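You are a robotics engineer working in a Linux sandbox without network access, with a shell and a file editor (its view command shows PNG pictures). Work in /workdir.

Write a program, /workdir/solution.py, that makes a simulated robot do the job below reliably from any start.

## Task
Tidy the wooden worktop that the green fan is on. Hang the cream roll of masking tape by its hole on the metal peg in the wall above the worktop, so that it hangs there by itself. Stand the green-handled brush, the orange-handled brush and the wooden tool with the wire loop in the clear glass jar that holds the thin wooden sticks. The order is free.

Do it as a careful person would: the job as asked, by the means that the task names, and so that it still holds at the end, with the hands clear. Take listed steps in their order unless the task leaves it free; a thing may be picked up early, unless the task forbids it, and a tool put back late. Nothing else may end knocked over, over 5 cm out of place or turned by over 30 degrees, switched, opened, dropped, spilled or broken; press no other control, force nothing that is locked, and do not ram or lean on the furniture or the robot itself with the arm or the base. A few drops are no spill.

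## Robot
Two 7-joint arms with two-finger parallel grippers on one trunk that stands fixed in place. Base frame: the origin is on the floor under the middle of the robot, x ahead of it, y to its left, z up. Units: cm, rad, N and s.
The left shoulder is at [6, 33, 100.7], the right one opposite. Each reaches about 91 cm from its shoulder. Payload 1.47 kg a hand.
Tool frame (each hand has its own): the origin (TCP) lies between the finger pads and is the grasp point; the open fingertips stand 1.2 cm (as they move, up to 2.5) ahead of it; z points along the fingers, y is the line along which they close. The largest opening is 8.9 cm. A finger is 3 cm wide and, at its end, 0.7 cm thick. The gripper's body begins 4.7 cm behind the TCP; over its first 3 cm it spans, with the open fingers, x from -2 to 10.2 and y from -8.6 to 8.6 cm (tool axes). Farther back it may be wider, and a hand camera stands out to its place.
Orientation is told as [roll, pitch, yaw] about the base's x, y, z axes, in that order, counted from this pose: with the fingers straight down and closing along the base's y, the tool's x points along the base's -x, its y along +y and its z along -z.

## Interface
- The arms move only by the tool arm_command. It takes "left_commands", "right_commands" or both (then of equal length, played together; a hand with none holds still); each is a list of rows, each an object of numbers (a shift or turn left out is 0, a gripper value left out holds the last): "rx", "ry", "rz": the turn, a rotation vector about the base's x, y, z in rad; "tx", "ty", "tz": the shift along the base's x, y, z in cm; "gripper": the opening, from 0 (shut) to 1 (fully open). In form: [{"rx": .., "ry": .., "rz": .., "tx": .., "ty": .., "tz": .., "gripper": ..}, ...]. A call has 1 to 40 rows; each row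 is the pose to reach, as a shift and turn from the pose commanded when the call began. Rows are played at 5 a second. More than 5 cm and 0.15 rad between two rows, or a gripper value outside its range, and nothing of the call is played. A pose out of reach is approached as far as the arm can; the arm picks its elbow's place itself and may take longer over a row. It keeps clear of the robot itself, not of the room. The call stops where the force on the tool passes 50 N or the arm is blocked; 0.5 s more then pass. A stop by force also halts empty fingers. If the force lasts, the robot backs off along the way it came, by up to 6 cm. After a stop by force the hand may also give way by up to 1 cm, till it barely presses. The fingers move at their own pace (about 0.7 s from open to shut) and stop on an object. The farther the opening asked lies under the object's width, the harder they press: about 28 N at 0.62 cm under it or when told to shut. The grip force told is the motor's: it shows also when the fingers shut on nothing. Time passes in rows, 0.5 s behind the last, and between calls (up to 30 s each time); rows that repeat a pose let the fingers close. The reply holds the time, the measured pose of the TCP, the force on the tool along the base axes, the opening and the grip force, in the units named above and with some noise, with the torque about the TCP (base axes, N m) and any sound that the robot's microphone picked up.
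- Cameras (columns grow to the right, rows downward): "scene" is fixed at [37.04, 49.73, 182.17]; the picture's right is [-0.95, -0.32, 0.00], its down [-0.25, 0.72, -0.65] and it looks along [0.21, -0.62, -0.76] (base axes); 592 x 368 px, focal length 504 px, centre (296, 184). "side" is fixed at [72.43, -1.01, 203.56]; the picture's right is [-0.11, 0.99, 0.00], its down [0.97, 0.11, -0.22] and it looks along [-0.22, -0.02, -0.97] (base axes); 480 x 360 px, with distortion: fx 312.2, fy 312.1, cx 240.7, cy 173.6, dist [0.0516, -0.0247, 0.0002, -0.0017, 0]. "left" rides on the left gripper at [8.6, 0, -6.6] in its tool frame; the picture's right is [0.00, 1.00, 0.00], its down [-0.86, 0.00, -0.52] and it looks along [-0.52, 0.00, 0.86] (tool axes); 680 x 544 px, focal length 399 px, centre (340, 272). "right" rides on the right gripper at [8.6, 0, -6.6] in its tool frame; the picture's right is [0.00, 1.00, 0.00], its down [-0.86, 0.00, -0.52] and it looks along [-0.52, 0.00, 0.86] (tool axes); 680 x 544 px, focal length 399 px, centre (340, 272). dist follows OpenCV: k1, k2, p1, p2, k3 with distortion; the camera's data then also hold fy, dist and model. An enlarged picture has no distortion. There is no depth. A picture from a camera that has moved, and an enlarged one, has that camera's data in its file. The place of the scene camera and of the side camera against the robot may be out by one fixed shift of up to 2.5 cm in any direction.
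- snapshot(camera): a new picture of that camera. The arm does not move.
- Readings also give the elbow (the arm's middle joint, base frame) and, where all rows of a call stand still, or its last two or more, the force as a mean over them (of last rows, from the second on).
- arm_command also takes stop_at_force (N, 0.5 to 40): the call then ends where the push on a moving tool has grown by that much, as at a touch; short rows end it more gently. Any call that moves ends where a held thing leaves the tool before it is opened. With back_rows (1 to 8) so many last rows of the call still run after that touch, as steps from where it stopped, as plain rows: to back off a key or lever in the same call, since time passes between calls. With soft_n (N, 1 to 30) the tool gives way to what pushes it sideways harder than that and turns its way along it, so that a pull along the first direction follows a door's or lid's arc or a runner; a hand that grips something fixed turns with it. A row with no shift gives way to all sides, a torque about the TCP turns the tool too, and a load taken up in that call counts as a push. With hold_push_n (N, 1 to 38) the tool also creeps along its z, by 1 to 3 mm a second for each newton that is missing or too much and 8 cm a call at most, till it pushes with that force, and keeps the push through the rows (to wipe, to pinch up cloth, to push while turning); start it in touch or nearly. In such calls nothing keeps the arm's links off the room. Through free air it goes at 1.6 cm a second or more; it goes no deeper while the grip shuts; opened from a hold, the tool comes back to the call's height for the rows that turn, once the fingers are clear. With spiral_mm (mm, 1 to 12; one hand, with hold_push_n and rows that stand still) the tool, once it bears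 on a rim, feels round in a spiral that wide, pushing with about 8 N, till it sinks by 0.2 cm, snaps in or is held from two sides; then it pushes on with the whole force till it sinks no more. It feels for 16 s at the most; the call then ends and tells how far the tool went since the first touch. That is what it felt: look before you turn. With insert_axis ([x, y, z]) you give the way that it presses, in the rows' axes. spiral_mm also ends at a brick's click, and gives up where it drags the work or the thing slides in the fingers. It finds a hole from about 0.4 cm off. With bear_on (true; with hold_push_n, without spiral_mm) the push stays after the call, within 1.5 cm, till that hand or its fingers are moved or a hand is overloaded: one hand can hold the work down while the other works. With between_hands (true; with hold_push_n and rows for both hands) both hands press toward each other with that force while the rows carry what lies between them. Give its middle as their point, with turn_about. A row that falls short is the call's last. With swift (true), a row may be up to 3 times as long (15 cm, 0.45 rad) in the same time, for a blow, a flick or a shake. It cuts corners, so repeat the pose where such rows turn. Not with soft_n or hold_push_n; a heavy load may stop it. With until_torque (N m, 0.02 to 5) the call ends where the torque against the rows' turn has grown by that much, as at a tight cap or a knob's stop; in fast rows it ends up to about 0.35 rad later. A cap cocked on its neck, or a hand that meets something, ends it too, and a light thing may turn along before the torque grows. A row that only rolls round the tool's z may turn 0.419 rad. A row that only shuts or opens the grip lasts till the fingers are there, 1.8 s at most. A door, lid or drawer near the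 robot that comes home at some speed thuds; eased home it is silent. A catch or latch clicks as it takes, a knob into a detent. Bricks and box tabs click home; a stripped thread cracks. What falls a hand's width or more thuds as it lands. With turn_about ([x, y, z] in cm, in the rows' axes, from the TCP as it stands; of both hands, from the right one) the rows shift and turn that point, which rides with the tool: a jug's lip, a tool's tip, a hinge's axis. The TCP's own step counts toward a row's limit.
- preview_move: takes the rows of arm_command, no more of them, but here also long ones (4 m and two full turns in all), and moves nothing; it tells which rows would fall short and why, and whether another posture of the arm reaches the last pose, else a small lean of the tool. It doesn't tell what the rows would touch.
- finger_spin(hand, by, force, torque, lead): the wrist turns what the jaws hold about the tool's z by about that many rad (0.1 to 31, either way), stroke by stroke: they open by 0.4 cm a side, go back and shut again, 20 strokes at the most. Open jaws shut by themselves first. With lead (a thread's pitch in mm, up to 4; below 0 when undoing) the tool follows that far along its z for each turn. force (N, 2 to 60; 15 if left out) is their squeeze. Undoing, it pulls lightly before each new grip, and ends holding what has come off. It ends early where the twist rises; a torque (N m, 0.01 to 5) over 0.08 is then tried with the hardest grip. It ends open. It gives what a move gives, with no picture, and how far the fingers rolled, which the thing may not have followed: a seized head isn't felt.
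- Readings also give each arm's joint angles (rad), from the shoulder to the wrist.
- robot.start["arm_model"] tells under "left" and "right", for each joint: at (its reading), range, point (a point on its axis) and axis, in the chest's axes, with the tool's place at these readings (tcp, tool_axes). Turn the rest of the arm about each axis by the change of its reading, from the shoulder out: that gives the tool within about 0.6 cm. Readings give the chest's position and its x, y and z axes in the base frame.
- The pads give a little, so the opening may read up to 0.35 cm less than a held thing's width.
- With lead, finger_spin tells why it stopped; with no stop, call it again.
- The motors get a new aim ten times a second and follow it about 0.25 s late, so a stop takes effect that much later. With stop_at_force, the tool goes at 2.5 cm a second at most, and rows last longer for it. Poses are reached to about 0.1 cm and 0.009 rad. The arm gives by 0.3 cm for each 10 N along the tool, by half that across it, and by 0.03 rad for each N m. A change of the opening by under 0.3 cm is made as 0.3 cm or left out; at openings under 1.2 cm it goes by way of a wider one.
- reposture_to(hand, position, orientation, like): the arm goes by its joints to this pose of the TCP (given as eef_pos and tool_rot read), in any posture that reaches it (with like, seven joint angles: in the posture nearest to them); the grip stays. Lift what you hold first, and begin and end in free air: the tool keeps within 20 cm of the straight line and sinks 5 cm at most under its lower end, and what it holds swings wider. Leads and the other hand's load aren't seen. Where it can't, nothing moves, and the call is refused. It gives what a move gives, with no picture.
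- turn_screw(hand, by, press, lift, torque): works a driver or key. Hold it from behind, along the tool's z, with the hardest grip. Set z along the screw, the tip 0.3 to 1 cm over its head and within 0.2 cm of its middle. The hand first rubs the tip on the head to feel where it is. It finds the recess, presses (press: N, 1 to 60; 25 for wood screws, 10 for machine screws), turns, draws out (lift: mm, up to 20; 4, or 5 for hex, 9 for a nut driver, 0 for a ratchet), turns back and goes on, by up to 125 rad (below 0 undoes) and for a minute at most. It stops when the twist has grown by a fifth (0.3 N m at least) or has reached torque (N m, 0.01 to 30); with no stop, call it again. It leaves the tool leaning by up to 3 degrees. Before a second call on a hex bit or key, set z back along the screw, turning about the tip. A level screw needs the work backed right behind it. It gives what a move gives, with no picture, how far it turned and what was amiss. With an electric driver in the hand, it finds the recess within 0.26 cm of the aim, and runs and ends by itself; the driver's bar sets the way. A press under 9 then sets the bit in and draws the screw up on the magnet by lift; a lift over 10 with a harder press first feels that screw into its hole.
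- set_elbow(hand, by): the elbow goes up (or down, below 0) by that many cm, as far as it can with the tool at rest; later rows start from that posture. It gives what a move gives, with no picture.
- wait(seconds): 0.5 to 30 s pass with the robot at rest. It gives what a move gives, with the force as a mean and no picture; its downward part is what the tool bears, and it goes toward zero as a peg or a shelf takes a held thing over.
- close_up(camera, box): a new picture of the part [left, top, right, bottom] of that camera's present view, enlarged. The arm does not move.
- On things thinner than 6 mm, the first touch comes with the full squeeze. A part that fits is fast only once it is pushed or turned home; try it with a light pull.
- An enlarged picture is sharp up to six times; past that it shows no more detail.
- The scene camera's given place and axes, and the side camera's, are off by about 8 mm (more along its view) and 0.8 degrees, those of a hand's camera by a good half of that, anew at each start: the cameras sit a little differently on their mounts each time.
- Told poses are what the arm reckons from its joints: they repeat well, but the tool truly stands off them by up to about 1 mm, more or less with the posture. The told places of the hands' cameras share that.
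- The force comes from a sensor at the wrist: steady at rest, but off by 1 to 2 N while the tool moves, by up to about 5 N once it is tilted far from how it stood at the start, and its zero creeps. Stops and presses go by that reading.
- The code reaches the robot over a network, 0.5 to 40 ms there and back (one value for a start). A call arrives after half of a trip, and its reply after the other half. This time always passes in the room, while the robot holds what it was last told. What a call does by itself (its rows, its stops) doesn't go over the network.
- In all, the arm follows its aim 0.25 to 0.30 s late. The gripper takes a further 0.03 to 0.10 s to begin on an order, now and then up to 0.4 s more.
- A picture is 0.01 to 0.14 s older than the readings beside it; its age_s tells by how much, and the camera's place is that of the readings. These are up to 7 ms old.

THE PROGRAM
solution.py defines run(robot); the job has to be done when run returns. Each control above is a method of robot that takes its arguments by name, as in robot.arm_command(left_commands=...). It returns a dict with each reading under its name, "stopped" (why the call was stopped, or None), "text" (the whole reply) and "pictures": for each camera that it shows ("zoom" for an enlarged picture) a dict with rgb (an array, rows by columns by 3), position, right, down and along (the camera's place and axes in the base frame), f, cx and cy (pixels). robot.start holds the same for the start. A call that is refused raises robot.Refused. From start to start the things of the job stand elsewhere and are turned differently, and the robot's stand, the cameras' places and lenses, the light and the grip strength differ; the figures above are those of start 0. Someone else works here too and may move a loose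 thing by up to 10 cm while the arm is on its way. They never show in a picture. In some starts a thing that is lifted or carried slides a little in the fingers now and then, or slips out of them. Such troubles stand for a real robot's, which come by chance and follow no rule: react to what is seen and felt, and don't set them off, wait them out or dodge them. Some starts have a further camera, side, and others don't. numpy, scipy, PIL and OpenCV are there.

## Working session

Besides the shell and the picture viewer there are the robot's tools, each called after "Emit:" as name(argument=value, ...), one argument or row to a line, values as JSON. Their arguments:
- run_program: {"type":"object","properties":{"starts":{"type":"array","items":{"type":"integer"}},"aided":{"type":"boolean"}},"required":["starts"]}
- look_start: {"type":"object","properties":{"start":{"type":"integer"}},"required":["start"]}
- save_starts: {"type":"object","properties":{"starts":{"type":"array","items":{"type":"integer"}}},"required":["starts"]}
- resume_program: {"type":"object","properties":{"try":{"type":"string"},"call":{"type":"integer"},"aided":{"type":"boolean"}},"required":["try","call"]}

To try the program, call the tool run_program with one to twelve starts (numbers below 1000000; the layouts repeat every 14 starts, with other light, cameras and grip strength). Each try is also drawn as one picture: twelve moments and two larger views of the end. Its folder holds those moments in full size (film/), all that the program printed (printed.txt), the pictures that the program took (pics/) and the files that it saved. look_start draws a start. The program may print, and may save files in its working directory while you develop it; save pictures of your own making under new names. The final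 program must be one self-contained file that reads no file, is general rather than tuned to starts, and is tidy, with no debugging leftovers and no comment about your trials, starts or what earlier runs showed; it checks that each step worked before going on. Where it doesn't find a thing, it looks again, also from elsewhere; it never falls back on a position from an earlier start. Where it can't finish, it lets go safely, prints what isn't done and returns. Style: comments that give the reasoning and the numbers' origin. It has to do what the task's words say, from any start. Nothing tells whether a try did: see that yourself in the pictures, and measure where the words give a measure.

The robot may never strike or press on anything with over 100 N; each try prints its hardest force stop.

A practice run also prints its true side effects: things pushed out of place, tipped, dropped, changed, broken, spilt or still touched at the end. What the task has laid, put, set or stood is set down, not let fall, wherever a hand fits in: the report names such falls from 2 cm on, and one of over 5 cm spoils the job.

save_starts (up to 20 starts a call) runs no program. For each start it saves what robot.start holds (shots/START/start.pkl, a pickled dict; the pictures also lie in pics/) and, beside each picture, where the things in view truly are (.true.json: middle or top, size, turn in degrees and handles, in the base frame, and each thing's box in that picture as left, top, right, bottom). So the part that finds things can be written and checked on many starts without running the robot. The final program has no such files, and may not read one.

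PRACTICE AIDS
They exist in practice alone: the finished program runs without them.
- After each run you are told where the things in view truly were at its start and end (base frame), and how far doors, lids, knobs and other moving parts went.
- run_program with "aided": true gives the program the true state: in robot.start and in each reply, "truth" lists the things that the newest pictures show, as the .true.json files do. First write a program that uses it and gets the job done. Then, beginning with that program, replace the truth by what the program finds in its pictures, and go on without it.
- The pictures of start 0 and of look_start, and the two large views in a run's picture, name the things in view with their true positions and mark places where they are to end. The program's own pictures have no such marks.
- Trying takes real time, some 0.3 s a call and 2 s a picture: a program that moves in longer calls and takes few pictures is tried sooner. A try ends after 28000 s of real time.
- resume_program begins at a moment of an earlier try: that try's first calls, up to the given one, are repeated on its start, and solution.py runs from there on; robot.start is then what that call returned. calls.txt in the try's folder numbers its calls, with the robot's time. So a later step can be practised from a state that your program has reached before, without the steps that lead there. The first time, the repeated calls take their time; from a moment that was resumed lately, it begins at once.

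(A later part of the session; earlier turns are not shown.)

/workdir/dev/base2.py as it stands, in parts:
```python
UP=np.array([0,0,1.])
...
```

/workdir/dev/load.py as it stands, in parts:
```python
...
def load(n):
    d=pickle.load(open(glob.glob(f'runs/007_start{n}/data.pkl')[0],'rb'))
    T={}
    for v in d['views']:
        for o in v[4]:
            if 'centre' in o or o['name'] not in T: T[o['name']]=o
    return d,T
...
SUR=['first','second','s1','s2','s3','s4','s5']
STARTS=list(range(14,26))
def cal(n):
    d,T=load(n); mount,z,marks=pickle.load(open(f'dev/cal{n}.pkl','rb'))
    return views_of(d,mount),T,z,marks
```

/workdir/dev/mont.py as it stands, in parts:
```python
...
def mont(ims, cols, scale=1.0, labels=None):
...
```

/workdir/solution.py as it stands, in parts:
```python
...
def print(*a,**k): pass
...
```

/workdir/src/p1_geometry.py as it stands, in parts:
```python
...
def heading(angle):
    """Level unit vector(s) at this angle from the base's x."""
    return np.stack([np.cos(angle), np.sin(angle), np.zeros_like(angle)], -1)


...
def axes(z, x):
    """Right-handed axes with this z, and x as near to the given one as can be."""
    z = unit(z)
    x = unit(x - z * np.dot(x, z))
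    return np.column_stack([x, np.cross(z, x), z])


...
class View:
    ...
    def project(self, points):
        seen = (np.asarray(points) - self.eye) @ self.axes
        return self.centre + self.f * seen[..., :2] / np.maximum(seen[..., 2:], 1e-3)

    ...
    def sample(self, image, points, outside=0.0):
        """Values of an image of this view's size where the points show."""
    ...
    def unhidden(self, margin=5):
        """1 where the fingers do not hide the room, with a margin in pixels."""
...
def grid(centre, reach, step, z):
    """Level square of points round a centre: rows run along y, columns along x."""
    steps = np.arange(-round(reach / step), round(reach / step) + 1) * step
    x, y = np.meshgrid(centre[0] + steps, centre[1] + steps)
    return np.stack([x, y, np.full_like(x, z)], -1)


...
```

```bash
cd /workdir && cat src/p2a_calib.py && cat dev/load.py dev/mont.py
```

```text
# ---------------------------------------------------------------------------
# The worktop's level and the camera's true mount, from the wood's own grain and stains.
# ---------------------------------------------------------------------------

def features(gray, mask):
    points, descriptors = cv2.SIFT_create(3000, contrastThreshold=0.01).detectAndCompute(gray, mask)
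    return np.array([p.pt for p in points]).reshape(-1, 2), descriptors


def matches(a, b):
    """Pixels of the features that two pictures clearly share (Lowe's ratio test)."""
    if min(len(a[0]), len(b[0])) < 2:
        return np.zeros((0, 2)), np.zeros((0, 2))
    pairs = [m for m, runner_up in cv2.BFMatcher().knnMatch(a[1], b[1], k=2) if m.distance < 0.8 * runner_up.distance]
    return a[0][[m.queryIdx for m in pairs]], b[0][[m.trainIdx for m in pairs]]


def rough_top(first, second):
    """Middle of the level surface that fills most of two views taken a short step apart, or None."""
    pixels = matches(*(features(cv2.cvtColor(v.rgb, cv2.COLOR_RGB2GRAY), v.unhidden(40)) for v in (first, second)))
    points, miss = meet(first.eye, first.rays(pixels[0]), second.eye, second.rays(pixels[1]))
    # Only what lies within the arms' reach counts: that leaves out the floor.
    points = points[(miss < 0.5) & (np.linalg.norm(points - first.eye, axis=1) < 95)]
    company = np.abs(points[:, 2, None] - points[:, 2]) < 1.0
    if len(points) == 0 or company.sum(1).max() < 40:
        return None
    level = points[company[company.sum(1).argmax()]]
    return np.append(np.percentile(level[:, :2], [3, 97], axis=0).mean(0), np.median(level[:, 2]))


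def calibrate(views, middle):
    """The mount and the worktop's height at which all views put its marks in the same places.
    Returns them with those marks, or None if the views do not agree."""
    ground, step = grid(middle, 40, 0.1, middle[2]), 0.1
    found = []
    for view in views:
        flat = view.sample(cv2.cvtColor(view.rgb, cv2.COLOR_RGB2GRAY), ground).astype(np.uint8)
        found.append(features(flat, (view.sample(view.unhidden(40), ground) > 0.99).astype(np.uint8)))
    links = []
    for i, j in itertools.combinations(range(len(views)), 2):
        a, b = (ground[0, 0] + np.pad(p * step, ((0, 0), (0, 1))) for p in matches(found[i], found[j]))
        near = np.linalg.norm(a - b, axis=1) < 4.0      # the stated errors shift a mark by less than this
        links.append((views[i], views[i].project(a[near]), views[j], views[j].project(b[near])))

    def places(guess):
        for view in views:
            view.set_mount(guess[:6])
        return (np.concatenate([a.on_level(pixels, guess[6]) for a, pixels, _, _ in links]),
                np.concatenate([b.on_level(pixels, guess[6]) for _, _, b, pixels in links]))

    def misfit(guess):
        return np.subtract(*places(guess))[:, :2].ravel()

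    guess = np.append(np.zeros(6), middle[2])
    if misfit(guess).size < 200:
        return None
    for tolerance in (0.5, 0.15, 0.05):     # marks on things that stand up drop out as this shrinks
        guess = least_squares(misfit, guess, loss="cauchy", f_scale=tolerance, x_scale=[0.02] * 3 + [1] * 4).x
    a, b = places(guess)
    marks = a[np.linalg.norm(a - b, axis=1) < 0.15]
    return (guess[:6], guess[6], marks) if len(marks) >= 100 else None
import sys,pickle,glob,re; sys.path.insert(0,'dev')
from mont import mont
for f in sorted(glob.glob('src/p[1-3]*.py')): exec(compile(open(f).read(),f,'exec'))
def load(n):
    d=pickle.load(open(glob.glob(f'runs/007_start{n}/data.pkl')[0],'rb'))
    T={}
    for v in d['views']:
        for o in v[4]:
            if 'centre' in o or o['name'] not in T: T[o['name']]=o
    return d,T
import time,os
def start_view(d):
    s=d['start']; R=Rotation.from_euler('xyz',s['right_tool_rot']).as_matrix()@FINGERS_DOWN
    return View(s['pictures']['right'],(np.array(s['right_eef_pos']),R),s['right_gripper_width'],np.zeros(6))
def views_of(d,mount=np.zeros(6)):
    V={'first':start_view(d)}; V['first'].set_mount(mount)
    for tag,p,w,pose,_ in d['views']: V[tag]=View(p,pose,w,mount)
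    return V
SUR=['first','second','s1','s2','s3','s4','s5']
STARTS=list(range(14,26))
def cal(n):
    d,T=load(n); mount,z,marks=pickle.load(open(f'dev/cal{n}.pkl','rb'))
    return views_of(d,mount),T,z,marks
import sys, numpy as np, cv2
def mont(ims, cols, scale=1.0, labels=None):
    ims=[cv2.resize(i,None,fx=scale,fy=scale,interpolation=cv2.INTER_AREA if scale<1 else cv2.INTER_CUBIC) if scale!=1 else i.copy() for i in ims]
    h=max(i.shape[0] for i in ims); w=max(i.shape[1] for i in ims)
    rows=(len(ims)+cols-1)//cols
    out=np.zeros((rows*h,cols*w,3),np.uint8)
    for k,i in enumerate(ims):
        if i.ndim==2: i=cv2.cvtColor(i,cv2.COLOR_GRAY2BGR)
        if labels: cv2.putText(i,str(labels[k]),(4,16),cv2.FONT_HERSHEY_SIMPLEX,0.55,(0,255,255),2)
        out[(k//cols)*h:(k//cols)*h+i.shape[0],(k%cols)*w:(k%cols)*w+i.shape[1]]=i
    return out
if __name__=='__main__':
    out,cols,scale=sys.argv[1],int(sys.argv[2]),float(sys.argv[3])
    fs=sys.argv[4:]
    cv2.imwrite(out,mont([cv2.imread(f) for f in fs],cols,scale,[f[-28:] for f in fs]))
```

```bash
cd /workdir && cat dev/base.py dev/base2.py; tail -80 solution.py
```

```text
import numpy as np, cv2, pickle, time
from scipy.spatial.transform import Rotation as Rot
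DOWN=np.diag([-1.,1.,-1.])
def unit(v):
    v=np.asarray(v,float); return v/np.linalg.norm(v)
def pose_of(r,hand='right'):
    return np.array(r[hand+'_eef_pos'],float), Rot.from_euler('xyz',r[hand+'_tool_rot']).as_matrix()@DOWN
def frame(z,x):
    z=unit(z); x=unit(np.asarray(x,float)-z*np.dot(x,z)); return np.column_stack([x,np.cross(z,x),z])
class Arm:
    def __init__(s,robot,hand='right'):
        s.robot=robot; s.hand=hand; s.r=robot.start; s.n=0
    def pose(s): return pose_of(s.r,s.hand)
    def rows(s,p,R,grip=None,step=4.0,turn=0.13):
        p0,R0=s.pose(); d=np.asarray(p,float)-p0; w=Rot.from_matrix(R@R0.T).as_rotvec()
        n=int(max(1,np.ceil(np.linalg.norm(d)/step),np.ceil(np.linalg.norm(w)/turn)))
        out=[]
        for i in range(1,n+1):
            a=i/n; row=dict(zip(('tx','ty','tz','rx','ry','rz'),map(float,np.r_[d*a,w*a])))
            if grip is not None: row['gripper']=grip
            out.append(row)
        return out
    def move(s,p,R,grip=None,step=4.0,turn=0.13,**kw):
        rows=s.rows(p,R,grip,step,turn)
        s.r=s.robot.arm_command(**{s.hand+'_commands':rows[:40]},**kw)
        pp,RR=s.pose()
        print('move',np.round(p,1),'err',np.round(pp-p,2),round(float(np.linalg.norm(Rot.from_matrix(R@RR.T).as_rotvec())),3),s.r['stopped'],list(s.r.get('pictures',{})),s.r[s.hand+'_joint angles'])
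        return s.r
    def snap(s,name,cam=None):
        r=s.robot.snapshot(camera=cam or s.hand)
        pickle.dump(r,open(name+'.pkl','wb'))
        return r
    def zoom(s,name,box,cam=None):
        r=s.robot.close_up(camera=cam or s.hand,box=box)
        pickle.dump(r,open(name+'.pkl','wb'))
        return r
CAM=np.array([8.6,0,-6.6]); ALONG=np.array([-0.518,0,0.855]); CDOWN=np.array([-0.855,0,-0.518]); 
TC=np.column_stack([[0,1,0],unit(CDOWN),unit(ALONG)])
def look_pose(eye,target,down):
    a=unit(np.asarray(target,float)-eye); d=unit(np.asarray(down,float)-a*np.dot(down,a)); C=np.column_stack([np.cross(d,a),d,a])
    R=C@TC.T
    return np.asarray(eye,float)-R@CAM,R
UP=np.array([0,0,1.])
Rz=lambda t:Rot.from_euler('z',t).as_matrix()
class Arm2(Arm):
    def path(s,poses,grip=None,step=3.0,turn=0.12,hold=1,**kw):
        p0,R0=s.pose(); rows=[]; pa,Ra=p0,R0
        for p,R in poses:
            w=Rot.from_matrix(R@Ra.T).as_rotvec(); d=np.asarray(p)-pa
            n=int(max(1,np.ceil(np.linalg.norm(d)/step),np.ceil(np.linalg.norm(w)/turn)))
            for i in range(1,n+1): rows.append((pa+d*i/n,Rot.from_rotvec(w*i/n).as_matrix()@Ra))
            pa,Ra=np.asarray(p,float),R
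        rows+=[rows[-1]]*hold
        while rows:
            p0,R0=s.pose(); k=40
            for i,(p,R) in enumerate(rows[:40]):
                if np.linalg.norm(Rot.from_matrix(R@R0.T).as_rotvec())>2.6: k=i;break
            cmd=[dict(zip(('tx','ty','tz','rx','ry','rz'),map(float,np.r_[p-p0,Rot.from_matrix(R@R0.T).as_rotvec()]))) for p,R in rows[:k]]
            if grip is not None:
                for c in cmd: c['gripper']=grip/8.9
            s.r=s.robot.arm_command(**{s.hand+'_commands':cmd},**kw); rows=rows[k:]
            if s.r['stopped']: break
        pp,RR=s.pose()
        print('t',s.r['clock'],'to',np.round(pa,2),'err',np.round(pp-pa,2),round(float(np.linalg.norm(Rot.from_matrix(Ra@RR.T).as_rotvec())),3),s.r['stopped'],'w',s.r[s.hand+'_gripper_width'],s.r[s.hand+'_gripper_force'],'F',s.r[s.hand+'_wrist_force'],s.r[s.hand+'_joint angles'])
        return s.r
    def grip(s,w,n=3):
        s.r=s.robot.arm_command(**{s.hand+'_commands':[dict(gripper=w/8.9)]*n})
        print('grip',w,'->',s.r[s.hand+'_gripper_width'],s.r[s.hand+'_gripper_force'],s.r[s.hand+'_wrist_force'],s.r['stopped'])
    def yaw_path(s,R):
        p0,R0=s.pose(); a=np.arctan2(R0[1,1],R0[0,1]); b=np.arctan2(R[1,1],R[0,1])
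        d=(b-a+np.pi)%(2*np.pi)-np.pi; j=s.r[s.hand+'_joint angles'][6]
        if abs(j-d)>3.0 and abs(j-(d-2*np.pi*np.sign(d)))<abs(j-d): d-=2*np.pi*np.sign(d)
        return d
    def travel(s,p,R,grip=None):
        p0,R0=s.pose(); d=s.yaw_path(R); w=Rot.from_matrix(Rz(-d)@R@R0.T).as_rotvec()
        return s.path([(p0+(p-p0)*a,Rz(d*a)@Rot.from_rotvec(w*a).as_matrix()@R0) for a in np.linspace(0,1,9)[1:]],grip)
def thing(r,name):
    for o in r['truth']:
        if o['name']==name and 'centre' in o: return o
def show(r,names):
    for o in r['truth']:
        if any(n in o['name'] for n in names): print('    ',o['name'],o.get('centre',o.get('top')),o.get('yaw'),o.get('tilt'),o.get('foot_top_z'))
        pickle.dump(r,open(name+'.pkl','wb'))
        return r
CAM=np.array([8.6,0,-6.6]); ALONG=np.array([-0.518,0,0.855]); CDOWN=np.array([-0.855,0,-0.518]); 
TC=np.column_stack([[0,1,0],unit(CDOWN),unit(ALONG)])
def look_pose(eye,target,down):
    a=unit(np.asarray(target,float)-eye); d=unit(np.asarray(down,float)-a*np.dot(down,a)); C=np.column_stack([np.cross(d,a),d,a])
    R=C@TC.T
    return np.asarray(eye,float)-R@CAM,R
UP=np.array([0,0,1.])
Rz=lambda t:Rot.from_euler('z',t).as_matrix()
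class Arm2(Arm):
    def path(s,poses,grip=None,step=3.0,turn=0.12,hold=1,**kw):
        p0,R0=s.pose(); rows=[]; pa,Ra=p0,R0
        for p,R in poses:
            w=Rot.from_matrix(R@Ra.T).as_rotvec(); d=np.asarray(p)-pa
            n=int(max(1,np.ceil(np.linalg.norm(d)/step),np.ceil(np.linalg.norm(w)/turn)))
            for i in range(1,n+1): rows.append((pa+d*i/n,Rot.from_rotvec(w*i/n).as_matrix()@Ra))
            pa,Ra=np.asarray(p,float),R
        rows+=[rows[-1]]*hold
        while rows:
            p0,R0=s.pose(); k=40
            for i,(p,R) in enumerate(rows[:40]):
                if np.linalg.norm(Rot.from_matrix(R@R0.T).as_rotvec())>2.6: k=i;break
            cmd=[dict(zip(('tx','ty','tz','rx','ry','rz'),map(float,np.r_[p-p0,Rot.from_matrix(R@R0.T).as_rotvec()]))) for p,R in rows[:k]]
            if grip is not None:
                for c in cmd: c['gripper']=grip/8.9
            s.r=s.robot.arm_command(**{s.hand+'_commands':cmd},**kw); rows=rows[k:]
            if s.r['stopped']: break
        pp,RR=s.pose()
        print('t',s.r['clock'],'to',np.round(pa,2),'err',np.round(pp-pa,2),round(float(np.linalg.norm(Rot.from_matrix(Ra@RR.T).as_rotvec())),3),s.r['stopped'],'w',s.r[s.hand+'_gripper_width'],s.r[s.hand+'_gripper_force'],'F',s.r[s.hand+'_wrist_force'],s.r[s.hand+'_joint angles'])
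        return s.r
    def grip(s,w,n=3):
        s.r=s.robot.arm_command(**{s.hand+'_commands':[dict(gripper=w/8.9)]*n})
        print('grip',w,'->',s.r[s.hand+'_gripper_width'],s.r[s.hand+'_gripper_force'],s.r[s.hand+'_wrist_force'],s.r['stopped'])
    def yaw_path(s,R):
        p0,R0=s.pose(); a=np.arctan2(R0[1,1],R0[0,1]); b=np.arctan2(R[1,1],R[0,1])
        d=(b-a+np.pi)%(2*np.pi)-np.pi; j=s.r[s.hand+'_joint angles'][6]
        if abs(j-d)>3.0 and abs(j-(d-2*np.pi*np.sign(d)))<abs(j-d): d-=2*np.pi*np.sign(d)
        return d
    def travel(s,p,R,grip=None):
        p0,R0=s.pose(); d=s.yaw_path(R); w=Rot.from_matrix(Rz(-d)@R@R0.T).as_rotvec()
        return s.path([(p0+(p-p0)*a,Rz(d*a)@Rot.from_rotvec(w*a).as_matrix()@R0) for a in np.linspace(0,1,9)[1:]],grip)
def thing(r,name):
    for o in r['truth']:
        if o['name']==name and 'centre' in o: return o
def show(r,names):
    for o in r['truth']:
        if any(n in o['name'] for n in names): print('    ',o['name'],o.get('centre',o.get('top')),o.get('yaw'),o.get('tilt'),o.get('foot_top_z'))
def print(*a,**k): pass
def run(robot):
    a=Arm2(robot); l=Arm2(robot,'left'); T=robot.start
    jar=np.array([o['top'] for o in T['truth'] if o['name']=='stick jar' and 'top' in o][0])
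    C=jar+[5,24,-0.5]
    data={'start':T,'views':[]}
    def shot(tag,box=None):
        r=robot.close_up(camera='right',box=box) if box else robot.snapshot(camera='right')
        data['views'].append((tag,list(r['pictures'].values())[0],a.r['right_gripper_width'],a.pose(),r['truth']))
    def look(tag,eye,target,down,box=None):
        a.travel(*look_pose(np.array(eye,float),target,down)); a.path([a.pose()],hold=1); shot(tag,box)
    if T['left_eef_pos'][1]<25: l.path([([32.7,33,123],DOWN)])
    p,R=a.pose(); a.path([(p+[4,10,0],R)],hold=3); shot('second')
    look('s1',C+[-22,20,46],C+[0,6,0],[0.7,-0.7,0])
    look('s2',C+[-10,0,50],C+[-8,-2,0],[0,-1,0])
    look('s3',C+[-2,26,42],C+[6,18,0],[-1,0,0])
    look('s4',C+[6,-10,48],C+[2,-10,0],[-1,0,0])
    look('s5',C+[-16,-24,44],C+[-8,-10,0],[-1,-0.3,0])
    look('jar',jar+[0,0,33],jar,[-1,0,0],[227,181,453,363])
    for o in T['truth']:
        if o['name'] in ('masking tape roll',): pass
    things={o['name']:np.array(o['centre']) for v in data['views'] for o in v[4] if 'centre' in o}
    for tag,n in (('loop','wire loop tool'),('tape','masking tape roll'),('green','worn green brush'),('orange','worn orange brush')):
        c=things[n]; u=unit(np.r_[c[:2]-[6,-33],0])
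        look(tag,c+[0,0,37]-u*4,c,-u,[204,163,476,381])
    a.path([(a.pose()[0]*[0.8,1,1]+[0,0,8],a.pose()[1])])
    look('w2',C+[-14,12,52],C+[30,8,36],[0,0,-1])
    look('w1',C+[-14,-12,52],C+[30,0,36],[0,0,-1])
    peg=jar+[31.7,46,40]
    look('p1',peg+[-26,-22,8],peg,[0,0,-1],[272,218,408,326])
    look('p2',peg+[-30,-4,12],peg,[0,0,-1],[272,218,408,326])
    pickle.dump(data,open('data.pkl','wb'))
```

View /workdir/start0/pics/000_scene.png

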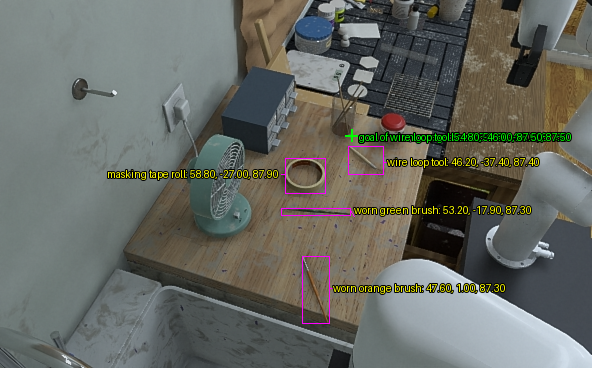

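```bash
cd /workdir && cat > dev/t.py <<'E'
exec(open('dev/load.py').read())
V,T,z,marks=cal(17)
tags=SUR+['w1','w2','jar','p1','p2']
cv2.imwrite('dev/m1.png',mont([V[t].rgb[...,::-1] for t in tags],4,0.6,tags))
for k,o in T.items(): print(k,o)
E
python dev/t.py
```

```text
masking tape roll {'name': 'masking tape roll', 'centre': [53.8, -22.0, 87.9], 'size': [9.7, 9.5, 1.9], 'yaw': -90.0, 'tilt': 0, 'foot_top_z': [87.0, 88.9]}
wall peg {'name': 'wall peg', 'top': [81.5, 5.0, 127.5], 'size': [1.0, 6.0], 'yaw': -90.0}
worn green brush {'name': 'worn green brush', 'centre': [36.4, 6.2, 87.3], 'size': [16.0, 0.6, 0.6], 'yaw': -177.0, 'tilt': 1, 'foot_top_z': [86.9, 87.7]}
stick jar {'name': 'stick jar', 'centre': [49.8, -41.0, 92.3], 'size': [6.2, 6.0, 10.5], 'yaw': -90.0, 'tilt': 0, 'foot_top_z': [87.0, 97.5]}
worn orange brush {'name': 'worn orange brush', 'centre': [64.1, 7.6, 87.3], 'size': [16.0, 0.6, 0.6], 'yaw': 168.0, 'tilt': 1, 'foot_top_z': [86.9, 87.7]}
wire loop tool {'name': 'wire loop tool', 'centre': [59.2, -37.9, 87.4], 'size': [11.5, 1.8, 0.9], 'yaw': 70.0, 'tilt': 1, 'foot_top_z': [86.9, 88.0]}
tap spout {'name': 'tap spout', 'centre': [71.7, 42.5, 113.0], 'handles': [[60.5, 42.5, 109.3]], 'moves': 'turns', 'axis': [0.0, 0.0, 1.0], 'pivot': [79.5, 42.5, 95.0], 'now': 0.0, 'shut_open': [0.0, 60.0]}
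fan rotor {'name': 'fan rotor', 'centre': [67.8, -5.0, 100.5], 'moves': 'turns', 'axis': [1.0, 0.0, 0.0], 'pivot': [68.0, -5.0, 100.5], 'now': -0.0, 'shut_open': [0.0, 360.0]}
small drying fan {'name': 'small drying fan', 'centre': [68.0, -5.0, 98.0], 'size': [17.4, 13.0, 22.0], 'yaw': -90.0, 'tilt': 0, 'foot_top_z': [87.0, 109.0]}
fan switch {'name': 'fan switch', 'centre': [64.2, -4.3, 89.6], 'handles': [[64.2, -4.3, 89.8]], 'moves': 'slides', 'axis': [0.0, -1.0, 0.0], 'now': 0.0, 'shut_open': [0.0, 1.4]}
wooden dowel {'name': 'wooden dowel', 'centre': [50.2, -42.1, 94.4], 'size': [15.0, 0.4, 0.4], 'yaw': -39.0, 'tilt': 65, 'foot_top_z': [87.5, 101.2]}
dial {'name': 'dial', 'centre': [37.0, -43.0, 91.8], 'moves': 'turns', 'axis': [0.0, 0.0, -1.0], 'pivot': [37.0, -43.0, 90.9], 'now': 0.0, 'shut_open': [0.0, 355.0]}
small rings drawer {'name': 'small rings drawer', 'centre': [70.5, -29.7, 93.6], 'handles': [[64.0, -29.7, 93.1]], 'moves': 'slides', 'axis': [-1.0, 0.0, 0.0], 'now': 0.0, 'shut_open': [0.0, 8.5]}
wooden bead {'name': 'wooden bead', 'centre': [67.3, -35.6, 93.1], 'size': [1.3, 1.3, 1.0], 'yaw': -90.0, 'tilt': 0, 'foot_top_z': [92.6, 93.6]}
small drying fan plug {'name': 'small drying fan plug', 'centre': [83.8, -19.0, 103.0], 'size': [3.6, 4.0, 4.3], 'yaw': -90.0, 'tilt': 90, 'foot_top_z': [101.0, 105.0]}
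small beads drawer {'name': 'small beads drawer', 'centre': [70.5, -36.5, 93.6], 'handles': [[64.0, -36.5, 93.1]], 'moves': 'slides', 'axis': [-1.0, 0.0, 0.0], 'now': 0.0, 'shut_open': [0.0, 8.5]}
kitchen timer {'name': 'kitchen timer', 'centre': [37.0, -43.0, 88.7], 'size': [6.2, 6.2, 3.4], 'yaw': -90.0, 'tilt': 0, 'foot_top_z': [87.0, 90.4]}
small brass bell {'name': 'small brass bell', 'centre': [67.3, -42.4, 93.2], 'size': [1.6, 1.6, 1.3], 'yaw': -90.0, 'tilt': 0, 'foot_top_z': [92.6, 93.9]}
small bells drawer {'name': 'small bells drawer', 'centre': [70.5, -43.3, 93.6], 'handles': [[64.0, -43.3, 93.1]], 'moves': 'slides', 'axis': [-1.0, 0.0, 0.0], 'now': 0.0, 'shut_open': [0.0, 8.5]}
key ring {'name': 'key ring', 'centre': [67.3, -28.8, 92.7], 'size': [2.7, 2.7, 0.2], 'yaw': -90.0, 'tilt': 0, 'foot_top_z': [92.6, 92.8]}
small drying fan cord {'name': 'small drying fan cord', 'centre': [80.1, -15.9, 90.4], 'corners': [[82.7, -18.8, 98.7], [73.6, -8.0, 88.0], [73.6, -8.0, 88.0], [82.1, -19.9, 90.2]], 'top_z': 100.0}
small hooks drawer {'name': 'small hooks drawer', 'centre': [70.5, -29.7, 88.8], 'handles': [[64.0, -29.7, 88.3]], 'moves': 'slides', 'axis': [-1.0, 0.0, 0.0], 'now': 0.0, 'shut_open': [0.0, 8.5]}
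cold tap {'name': 'cold tap', 'centre': [79.5, 36.1, 93.1], 'handles': [[79.5, 35.3, 97.5]], 'moves': 'turns', 'axis': [0.0, -1.0, 0.0], 'pivot': [79.5, 38.4, 91.0], 'now': 0.0, 'shut_open': [0.0, 85.0]}
```

View /workdir/dev/m1.png

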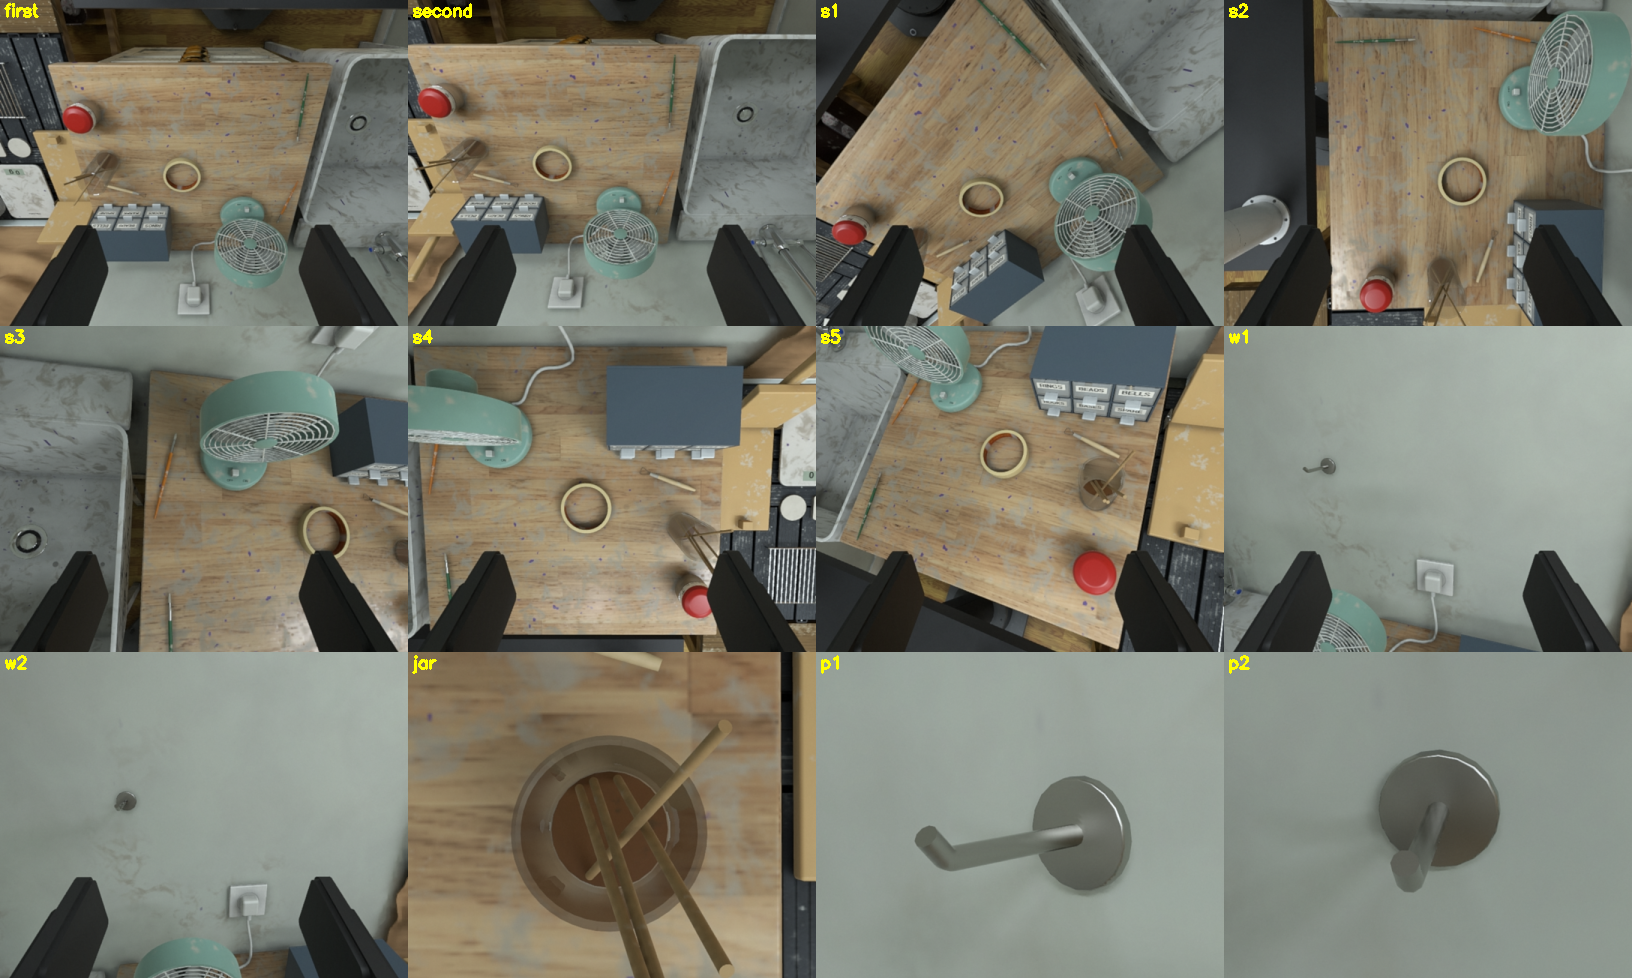

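```bash
cd /workdir && cat > dev/t.py <<'E'
exec(open('dev/load.py').read())
import json
for n in range(20):
    for f in glob.glob(f'shots/{n}/**/*scene*.true.json',recursive=True):
        J=json.load(open(f)); J=J if isinstance(J,list) else J.get('things',J)
        g=lambda nm:[o for o in J if o['name']==nm]
        jar=[o for o in g('stick jar')][0]; jc=np.array(jar.get('centre',jar.get('top')))
        print(n,jc[:2],[(nm[:8],np.round(np.array(g(nm)[0]['centre'])[:2]-jc[:2],1).tolist(),g(nm)[0].get('yaw')) for nm in ('small drying fan','masking tape roll','wire loop tool','worn green brush','worn orange brush') if g(nm)]) if n<14 else None
def cyl(c,ax,r,l,k=16):
    A=axes(ax,[0.3,0.5,0.7]); t=np.arange(k)*2*np.pi/k
    ring=r*(np.cos(t)[:,None]*A[:,0]+np.sin(t)[:,None]*A[:,1])
    return np.concatenate([c+ring,c+ring+A[:,2]*l])
def blk(lo,hi): return np.array(list(itertools.product(*zip(lo,hi))),float)
V,T,z,marks=cal(17)
fan=np.array(T['fan rotor']['pivot'])*[1,1,0]+[0,0,87]
parts=[cyl(fan+[0,0,0],UP,6.4,1.5),cyl(fan+[-3.2,0,13.5],[1,0,0],8.7,6.4),cyl(fan+[3,0,13.5],[1,0,0],3.2,3.6)]
ims=[]
for t in ['second','s1','s2','s3','s4','s5']:
    v=V[t]; im=cv2.resize(v.rgb[...,::-1],None,fx=2,fy=2,interpolation=cv2.INTER_CUBIC)
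    for p in parts: cv2.polylines(im,[cv2.convexHull((v.project(p)*2+0.5).round().astype(np.int32))],True,(0,0,255),1)
    c=(v.project(fan+[0,0,10])*2).astype(int); im=cv2.copyMakeBorder(im,400,400,400,400,0)
    ims.append(im[c[1]+150:c[1]+650,c[0]+150:c[0]+650])
cv2.imwrite('dev/m1.png',mont(ims,3,1))
E
python dev/t.py
```

```text
0 [ 54.8 -46. ] [('masking ', [4.0, 19.0], -90.0), ('wire loo', [-8.6, 8.6], 149.0), ('worn gre', [-1.6, 28.1], -166.0), ('worn ora', [-7.2, 47.0], 127.0)]
1 [ 49.8 -41. ] [('masking ', [4.0, 19.0], -90.0), ('wire loo', [9.8, 2.2], 110.0), ('worn gre', [-2.7, 47.1], 144.0), ('worn ora', [-14.9, 27.4], 7.0)]
2 [ 49.8 -46. ] [('masking ', [4.0, 19.0], -90.0), ('wire loo', [2.0, 10.3], 178.0), ('worn gre', [-4.9, 43.0], 123.0), ('worn ora', [-9.4, 26.1], -108.0)]
3 [ 49.8 -41. ] [('masking ', [4.0, 19.0], -90.0), ('wire loo', [9.4, 3.1], 70.0), ('worn gre', [-13.4, 47.2], -177.0), ('worn ora', [14.3, 48.6], 168.0)]
4 [ 49.8 -46. ] [('masking ', [4.0, 19.0], -90.0), ('wire loo', [4.0, 8.0], -29.0), ('worn gre', [-11.6, 35.0], 168.0), ('worn ora', [-1.1, 43.3], 156.0)]
5 [ 49.8 -51. ] [('masking ', [4.0, 19.0], -90.0), ('wire loo', [8.0, 4.9], -90.0), ('worn gre', [-7.4, 26.2], 90.0), ('worn ora', [4.8, 48.2], 8.0)]
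6 [ 44.8 -41. ] [('masking ', [4.0, 19.0], -90.0), ('wire loo', [5.7, 8.3], -145.0), ('worn gre', [-8.0, 45.6], 90.0), ('worn ora', [6.0, 40.0], 109.0)]
7 [ 44.8 -46. ] [('masking ', [4.0, 19.0], -90.0), ('wire loo', [16.1, 22.9], -21.0), ('worn gre', [4.3, 37.0], 133.0), ('worn ora', [-4.8, 47.0], 170.0)]
8 [ 49.8 -41. ] [('masking ', [4.0, 19.0], -90.0), ('wire loo', [-9.3, 18.5], -82.0), ('worn gre', [2.0, 46.7], -168.0), ('worn ora', [-18.7, 32.2], 134.0)]
9 [ 49.8 -41. ] [('masking ', [4.0, 19.0], -90.0), ('wire loo', [6.0, 8.1], 18.0), ('worn gre', [-13.3, 31.4], -173.0), ('worn ora', [4.9, 35.9], 77.0)]
10 [ 54.8 -41. ] [('masking ', [4.0, 19.0], -90.0), ('wire loo', [7.7, 8.6], -36.0), ('worn gre', [3.3, 36.4], 71.0), ('worn ora', [-13.5, 36.4], 79.0)]
11 [ 49.8 -41. ] [('masking ', [4.0, 19.0], -90.0), ('wire loo', [-12.2, 7.8], -28.0), ('worn gre', [2.6, 46.1], -104.0), ('worn ora', [-17.6, 37.4], 160.0)]
12 [ 44.8 -46. ] [('masking ', [4.0, 19.0], -90.0), ('wire loo', [17.2, 21.0], -177.0), ('worn gre', [-8.8, 48.7], -13.0), ('worn ora', [6.7, 41.9], -116.0)]
13 [ 49.8 -41. ] [('masking ', [4.0, 19.0], -90.0), ('wire loo', [2.2, 9.1], 174.0), ('worn gre', [-7.5, 46.0], 82.0), ('worn ora', [-5.1, 26.9], -78.0)]
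```

View /workdir/dev/m1.png

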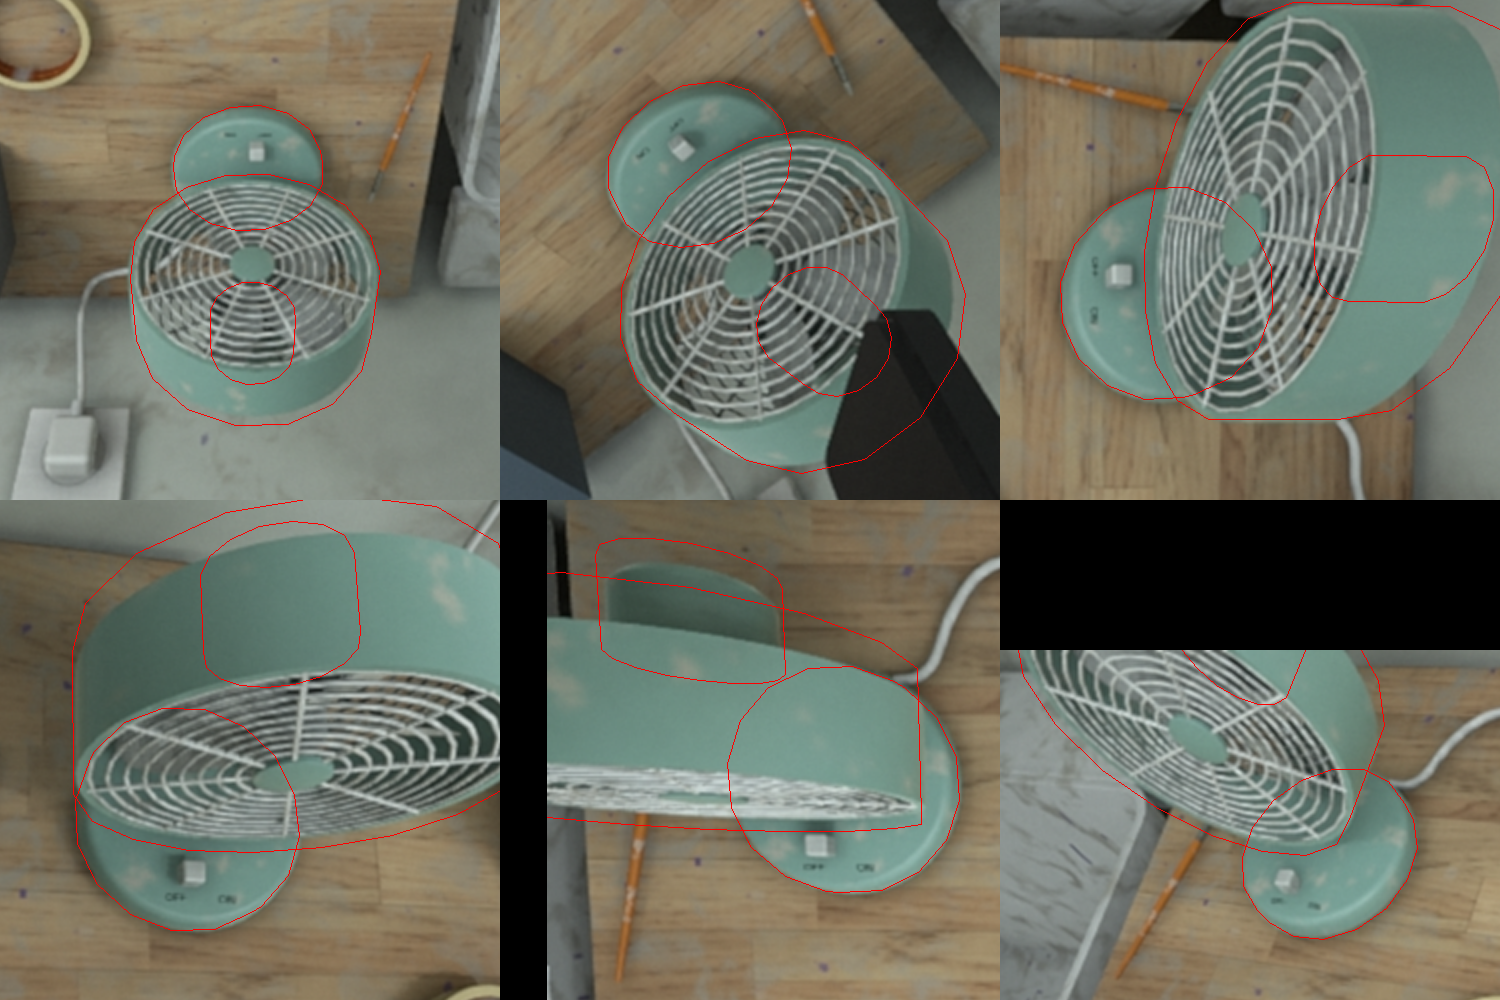

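```bash
cd /workdir && python - <<'E'
import re
s=open('src/p1_geometry.py').read()
s=s.replace("from scipy.spatial.transform import Rotation","from scipy.spatial import ConvexHull\nfrom scipy.spatial.transform import Rotation")
open('src/p1_geometry.py','w').write(s)
E
cat > src/p2b_worktop.py <<'E'


# ---------------------------------------------------------------------------
# The worktop and what stands on it. Sizes and colours were measured in the hand camera's pictures.
# ---------------------------------------------------------------------------

def cylinder(start, along, radius):
    angles = np.linspace(0, 2 * np.pi, 16, endpoint=False)
    ring = radius * heading(angles) @ axes(along, np.roll(along, 1)).T + start
    return np.concatenate([ring, ring + along])


def block(low, high):
    return np.array(list(itertools.product(*zip(low, high))), float)


# Things that must not be touched: their tone against the wood, the convex parts that show that
# tone, and further parts; all from the middle of the foot. They stand square to the worktop.
FIXTURES = {
    "fan": ((0.15, -0.40, -0.19),
            [cylinder((0, 0, 0), (0, 0, 1.8), 6.4), cylinder((-2.7, 0, 13.5), (5.1, 0, 0), 8.7)],
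            [cylinder((2, 0, 13.5), (4.5, 0, 0), 3.3), block((-4.8, -2, 0), (5.5, 2, 3.3)),
             block((-2, -2, 0), (5.5, 2, 11))]),
    "drawers": ((-0.45, -0.33, -0.37),
                [block((-6, -10.4, 0), (6, 10.4, 9.8))],
                [block((-7.8, y - 1.3, 0.8), (-6, y + 1.3, 7.0)) for y in (-6.8, 0, 6.8)]),
    "timer": ((-0.9, 1.1, -0.1),
              [cylinder((0, 0, 3.8), (0, 0, 1.7), 3.0)],
              [cylinder((0, 0, 0), (0, 0, 6.2), 3.3)]),
}


class Solid:
    """A convex obstacle."""

    def __init__(self, corners):
        self.corners, self.faces = corners, np.unique(ConvexHull(corners).equations.round(6), axis=0)

    def clearance(self, points):
        """Least distance to the points; near edges and corners it errs on the low side."""
        return (points @ self.faces[:, :3].T + self.faces[:, 3]).max(-1).min(-1)


def tones(rgb):
    """Log of green, of red/green and of green/blue: light and colour cast only add constants to these."""
    log = np.log(rgb.astype(np.float32) + 4)
    return np.stack([log[..., 1], log[..., 0] - log[..., 1], log[..., 1] - log[..., 2]], -1)


def outline(view, parts):
    """1 where these convex parts show in the view."""
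    mask = np.zeros(view.rgb.shape[:2], np.uint8)
    for corners in parts:
        if np.min((corners - view.eye) @ view.axes[:, 2]) > 0.5:
            pixels = np.clip(view.project(corners), -3e4, 3e4) * 16
            cv2.fillConvexPoly(mask, cv2.convexHull(pixels.round().astype(np.int32)), 1, shift=4)
    return mask


def best_near(score, guess, steps):
    """Values near the guess with the highest score, and that score. steps: a first stride for each."""
    guess, steps = np.asarray(guess, float), np.asarray(steps, float)
    simplex = np.vstack([np.zeros(len(guess)), np.eye(len(guess))])
    found = minimize(lambda u: -score(guess + u * steps), simplex[0], method="Nelder-Mead",
                     options={"initial_simplex": simplex, "xatol": 0.02, "fatol": np.inf})
    return guess + found.x * steps, -found.fun


def masked_median(layers, valid):
    """Median over the layers that are valid at each point; 0 where none is."""
    ranked = np.sort(np.where(valid[..., None], layers, np.inf), axis=0)
    count = valid.sum(0)[None, ..., None]
    pair = [np.take_along_axis(ranked, np.maximum(rank, 0), 0)[0] for rank in ((count - 1) // 2, count // 2)]
    return np.where(count[0] > 0, (pair[0] + pair[1]) / 2, 0).astype(np.float32)


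class Worktop:
    """Height, edges and tone of the worktop, and the obstacles on it."""

    def __init__(self, views, z, marks):
        # Stray marks on the sink's rim lie alone; those on the wood come in crowds.
        crowded = [np.sum(np.linalg.norm(marks - mark, axis=1) < 3) > 15 for mark in marks]
        self.z, self.low, self.high = z, marks[crowded].min(0), marks[crowded].max(0)
        self.middle = np.append((self.low + self.high)[:2] / 2, z)
        self.wood = np.median(np.concatenate([v.sample(tones(v.rgb), marks, np.nan)[
            v.sample(v.unhidden(), marks) > 0.99] for v in views]), axis=0)
        self.solids = {}
        self.find_fixtures(views)

    def tone(self, view):
        return tones(view.rgb) - self.wood

    def holds(self, points, margin=0.0):
        """Which points lie over the worktop, at least margin from its edges."""
        flat = np.asarray(points)[..., :2]
        return np.all((flat > self.low[:2] + margin) & (flat < self.high[:2] - margin), axis=-1)

    def find_fixtures(self, views):
        for name, (tone, shown, further) in FIXTURES.items():
            offs = [self.tone(v) - np.array(tone, np.float32) for v in views]
            tolerance = 0.07 + 0.2 * np.linalg.norm(tone[1:])
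            masks = [(np.hypot(off[..., 1], off[..., 2]) < tolerance) & (np.abs(off[..., 0]) < 0.6) for off in offs]
            ground = grid(self.middle, 36, 0.5, self.z + np.mean(shown[0][:, 2]))
            votes = ndimage.gaussian_filter(np.mean([v.sample(m, ground) for v, m in zip(views, masks)], 0), 4)
            votes *= self.holds(ground)
            # Pixels of its tone speak for an outline that takes them in, all others a little against.
            gains = [((m - 0.3) * v.unhidden()).astype(np.float32) for v, m in zip(views, masks)]

            def cover(foot):
                parts = [part + np.append(foot, self.z) for part in shown]
                return sum(float(gain[outline(v, parts) > 0].sum()) for v, gain in zip(views, gains))

            foot, score = best_near(cover, ground[np.unravel_index(votes.argmax(), votes.shape)][:2], (2, 2))
            if score > 0:
                self.solids[name] = [Solid(part + np.append(foot, self.z)) for part in shown + further]

    def flat_picture(self, views, ground):
        """Tones on a level grid as most views show them, leaving out what fixtures or fingers hide."""
        hiding = [solid.corners for name in FIXTURES for solid in self.solids.get(name, [])]
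        valid = np.array([v.sample(v.unhidden() * (1 - outline(v, hiding)), ground) > 0.99 for v in views])
        return masked_median(np.array([v.sample(self.tone(v), ground) for v in views]), valid), valid.any(0)
E
cat > dev/t.py <<'E'
exec(open('dev/load.py').read())
ims=[]
def vis(tn,w): 
    l=tn+w; g=l[...,0]; return np.clip(np.exp(np.stack([g-l[...,2],g,g+l[...,1]],-1))-4,0,255).astype(np.uint8)
for n in STARTS:
    V,T,z,marks=cal(n); vs=[V[t] for t in SUR]; t0=time.time()
    W=Worktop(vs,z,marks); jar=np.array(T['stick jar']['centre'])
    f=lambda k:np.round(W.solids[k][0].corners.mean(0)[:2]-jar[:2],2) if k in W.solids else None
    print(n,np.round(W.low-jar,1)[:2],np.round(W.high-jar,1)[:2],f('fan'),f('drawers'),f('timer'),W.wood.round(2),round(time.time()-t0,1))
    fl,ok=W.flat_picture(vs,grid(W.middle,34,0.125,z+0.4))
    ims.append(vis(fl,W.wood))
cv2.imwrite('dev/m1.png',mont(ims[:6],3,1))
E
python dev/t.py
```

```text
14 [-22.8  -6. ] [27.1 53.2] None None None [nan nan nan] 0.8
15 [-22.5  -4.1] [24.7 52.2] [18.24 36.16] [21.48  4.65] [-12.73  -1.9 ] [4.65 0.19 0.24] 0.4
16 [-22.  -6.] [24.6 51.8] None None None [nan nan nan] 0.4
17 [-22.6  -7. ] [27.5 51.7] None None None [nan nan nan] 1.1
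18 [-22.5  -5.9] [25.8 51.8] None None None [nan nan nan] 0.7
19 [-22.8  -6. ] [26.2 51.8] [18.22 36.1 ] [21.63  4.5 ] [-12.74  -2.06] [4.73 0.2  0.25] 0.7
20 [-22.5  -6. ] [26.3 51.8] None None None [nan nan nan] 0.5
21 [-22.4  -6. ] [32.2 51.7] [18.18 35.95] [21.63  4.43] [-12.84  -2.2 ] [4.95 0.21 0.3 ] 0.8
22 [-22.6  -4.2] [24.9 51.9] [18.28 36.11] [21.47  4.48] [-12.81  -2.02] [4.77 0.1  0.24] 0.6
23 [-22.8  -5.9] [27.5 51.7] [18.21 35.98] [21.75  4.39] [-12.9  -2.2] [4.8  0.19 0.3 ] 1.0
24 [-21.2  -4.3] [16.9 51.5] [18.29 36.07] [21.69  4.49] [-12.59  -2.  ] [4.68 0.2  0.21] 0.4
25 [-23.   -5.8] [25.9 51.9] [18.06 36.22] [21.53  4.62] [-12.88  -1.96] [4.97 0.17 0.26] 0.7/workdir/dev/t.py:4: RuntimeWarning: invalid value encountered in cast
  l=tn+w; g=l[...,0]; return np.clip(np.exp(np.stack([g-l[...,2],g,g+l[...,1]],-1))-4,0,255).astype(np.uint8)
```

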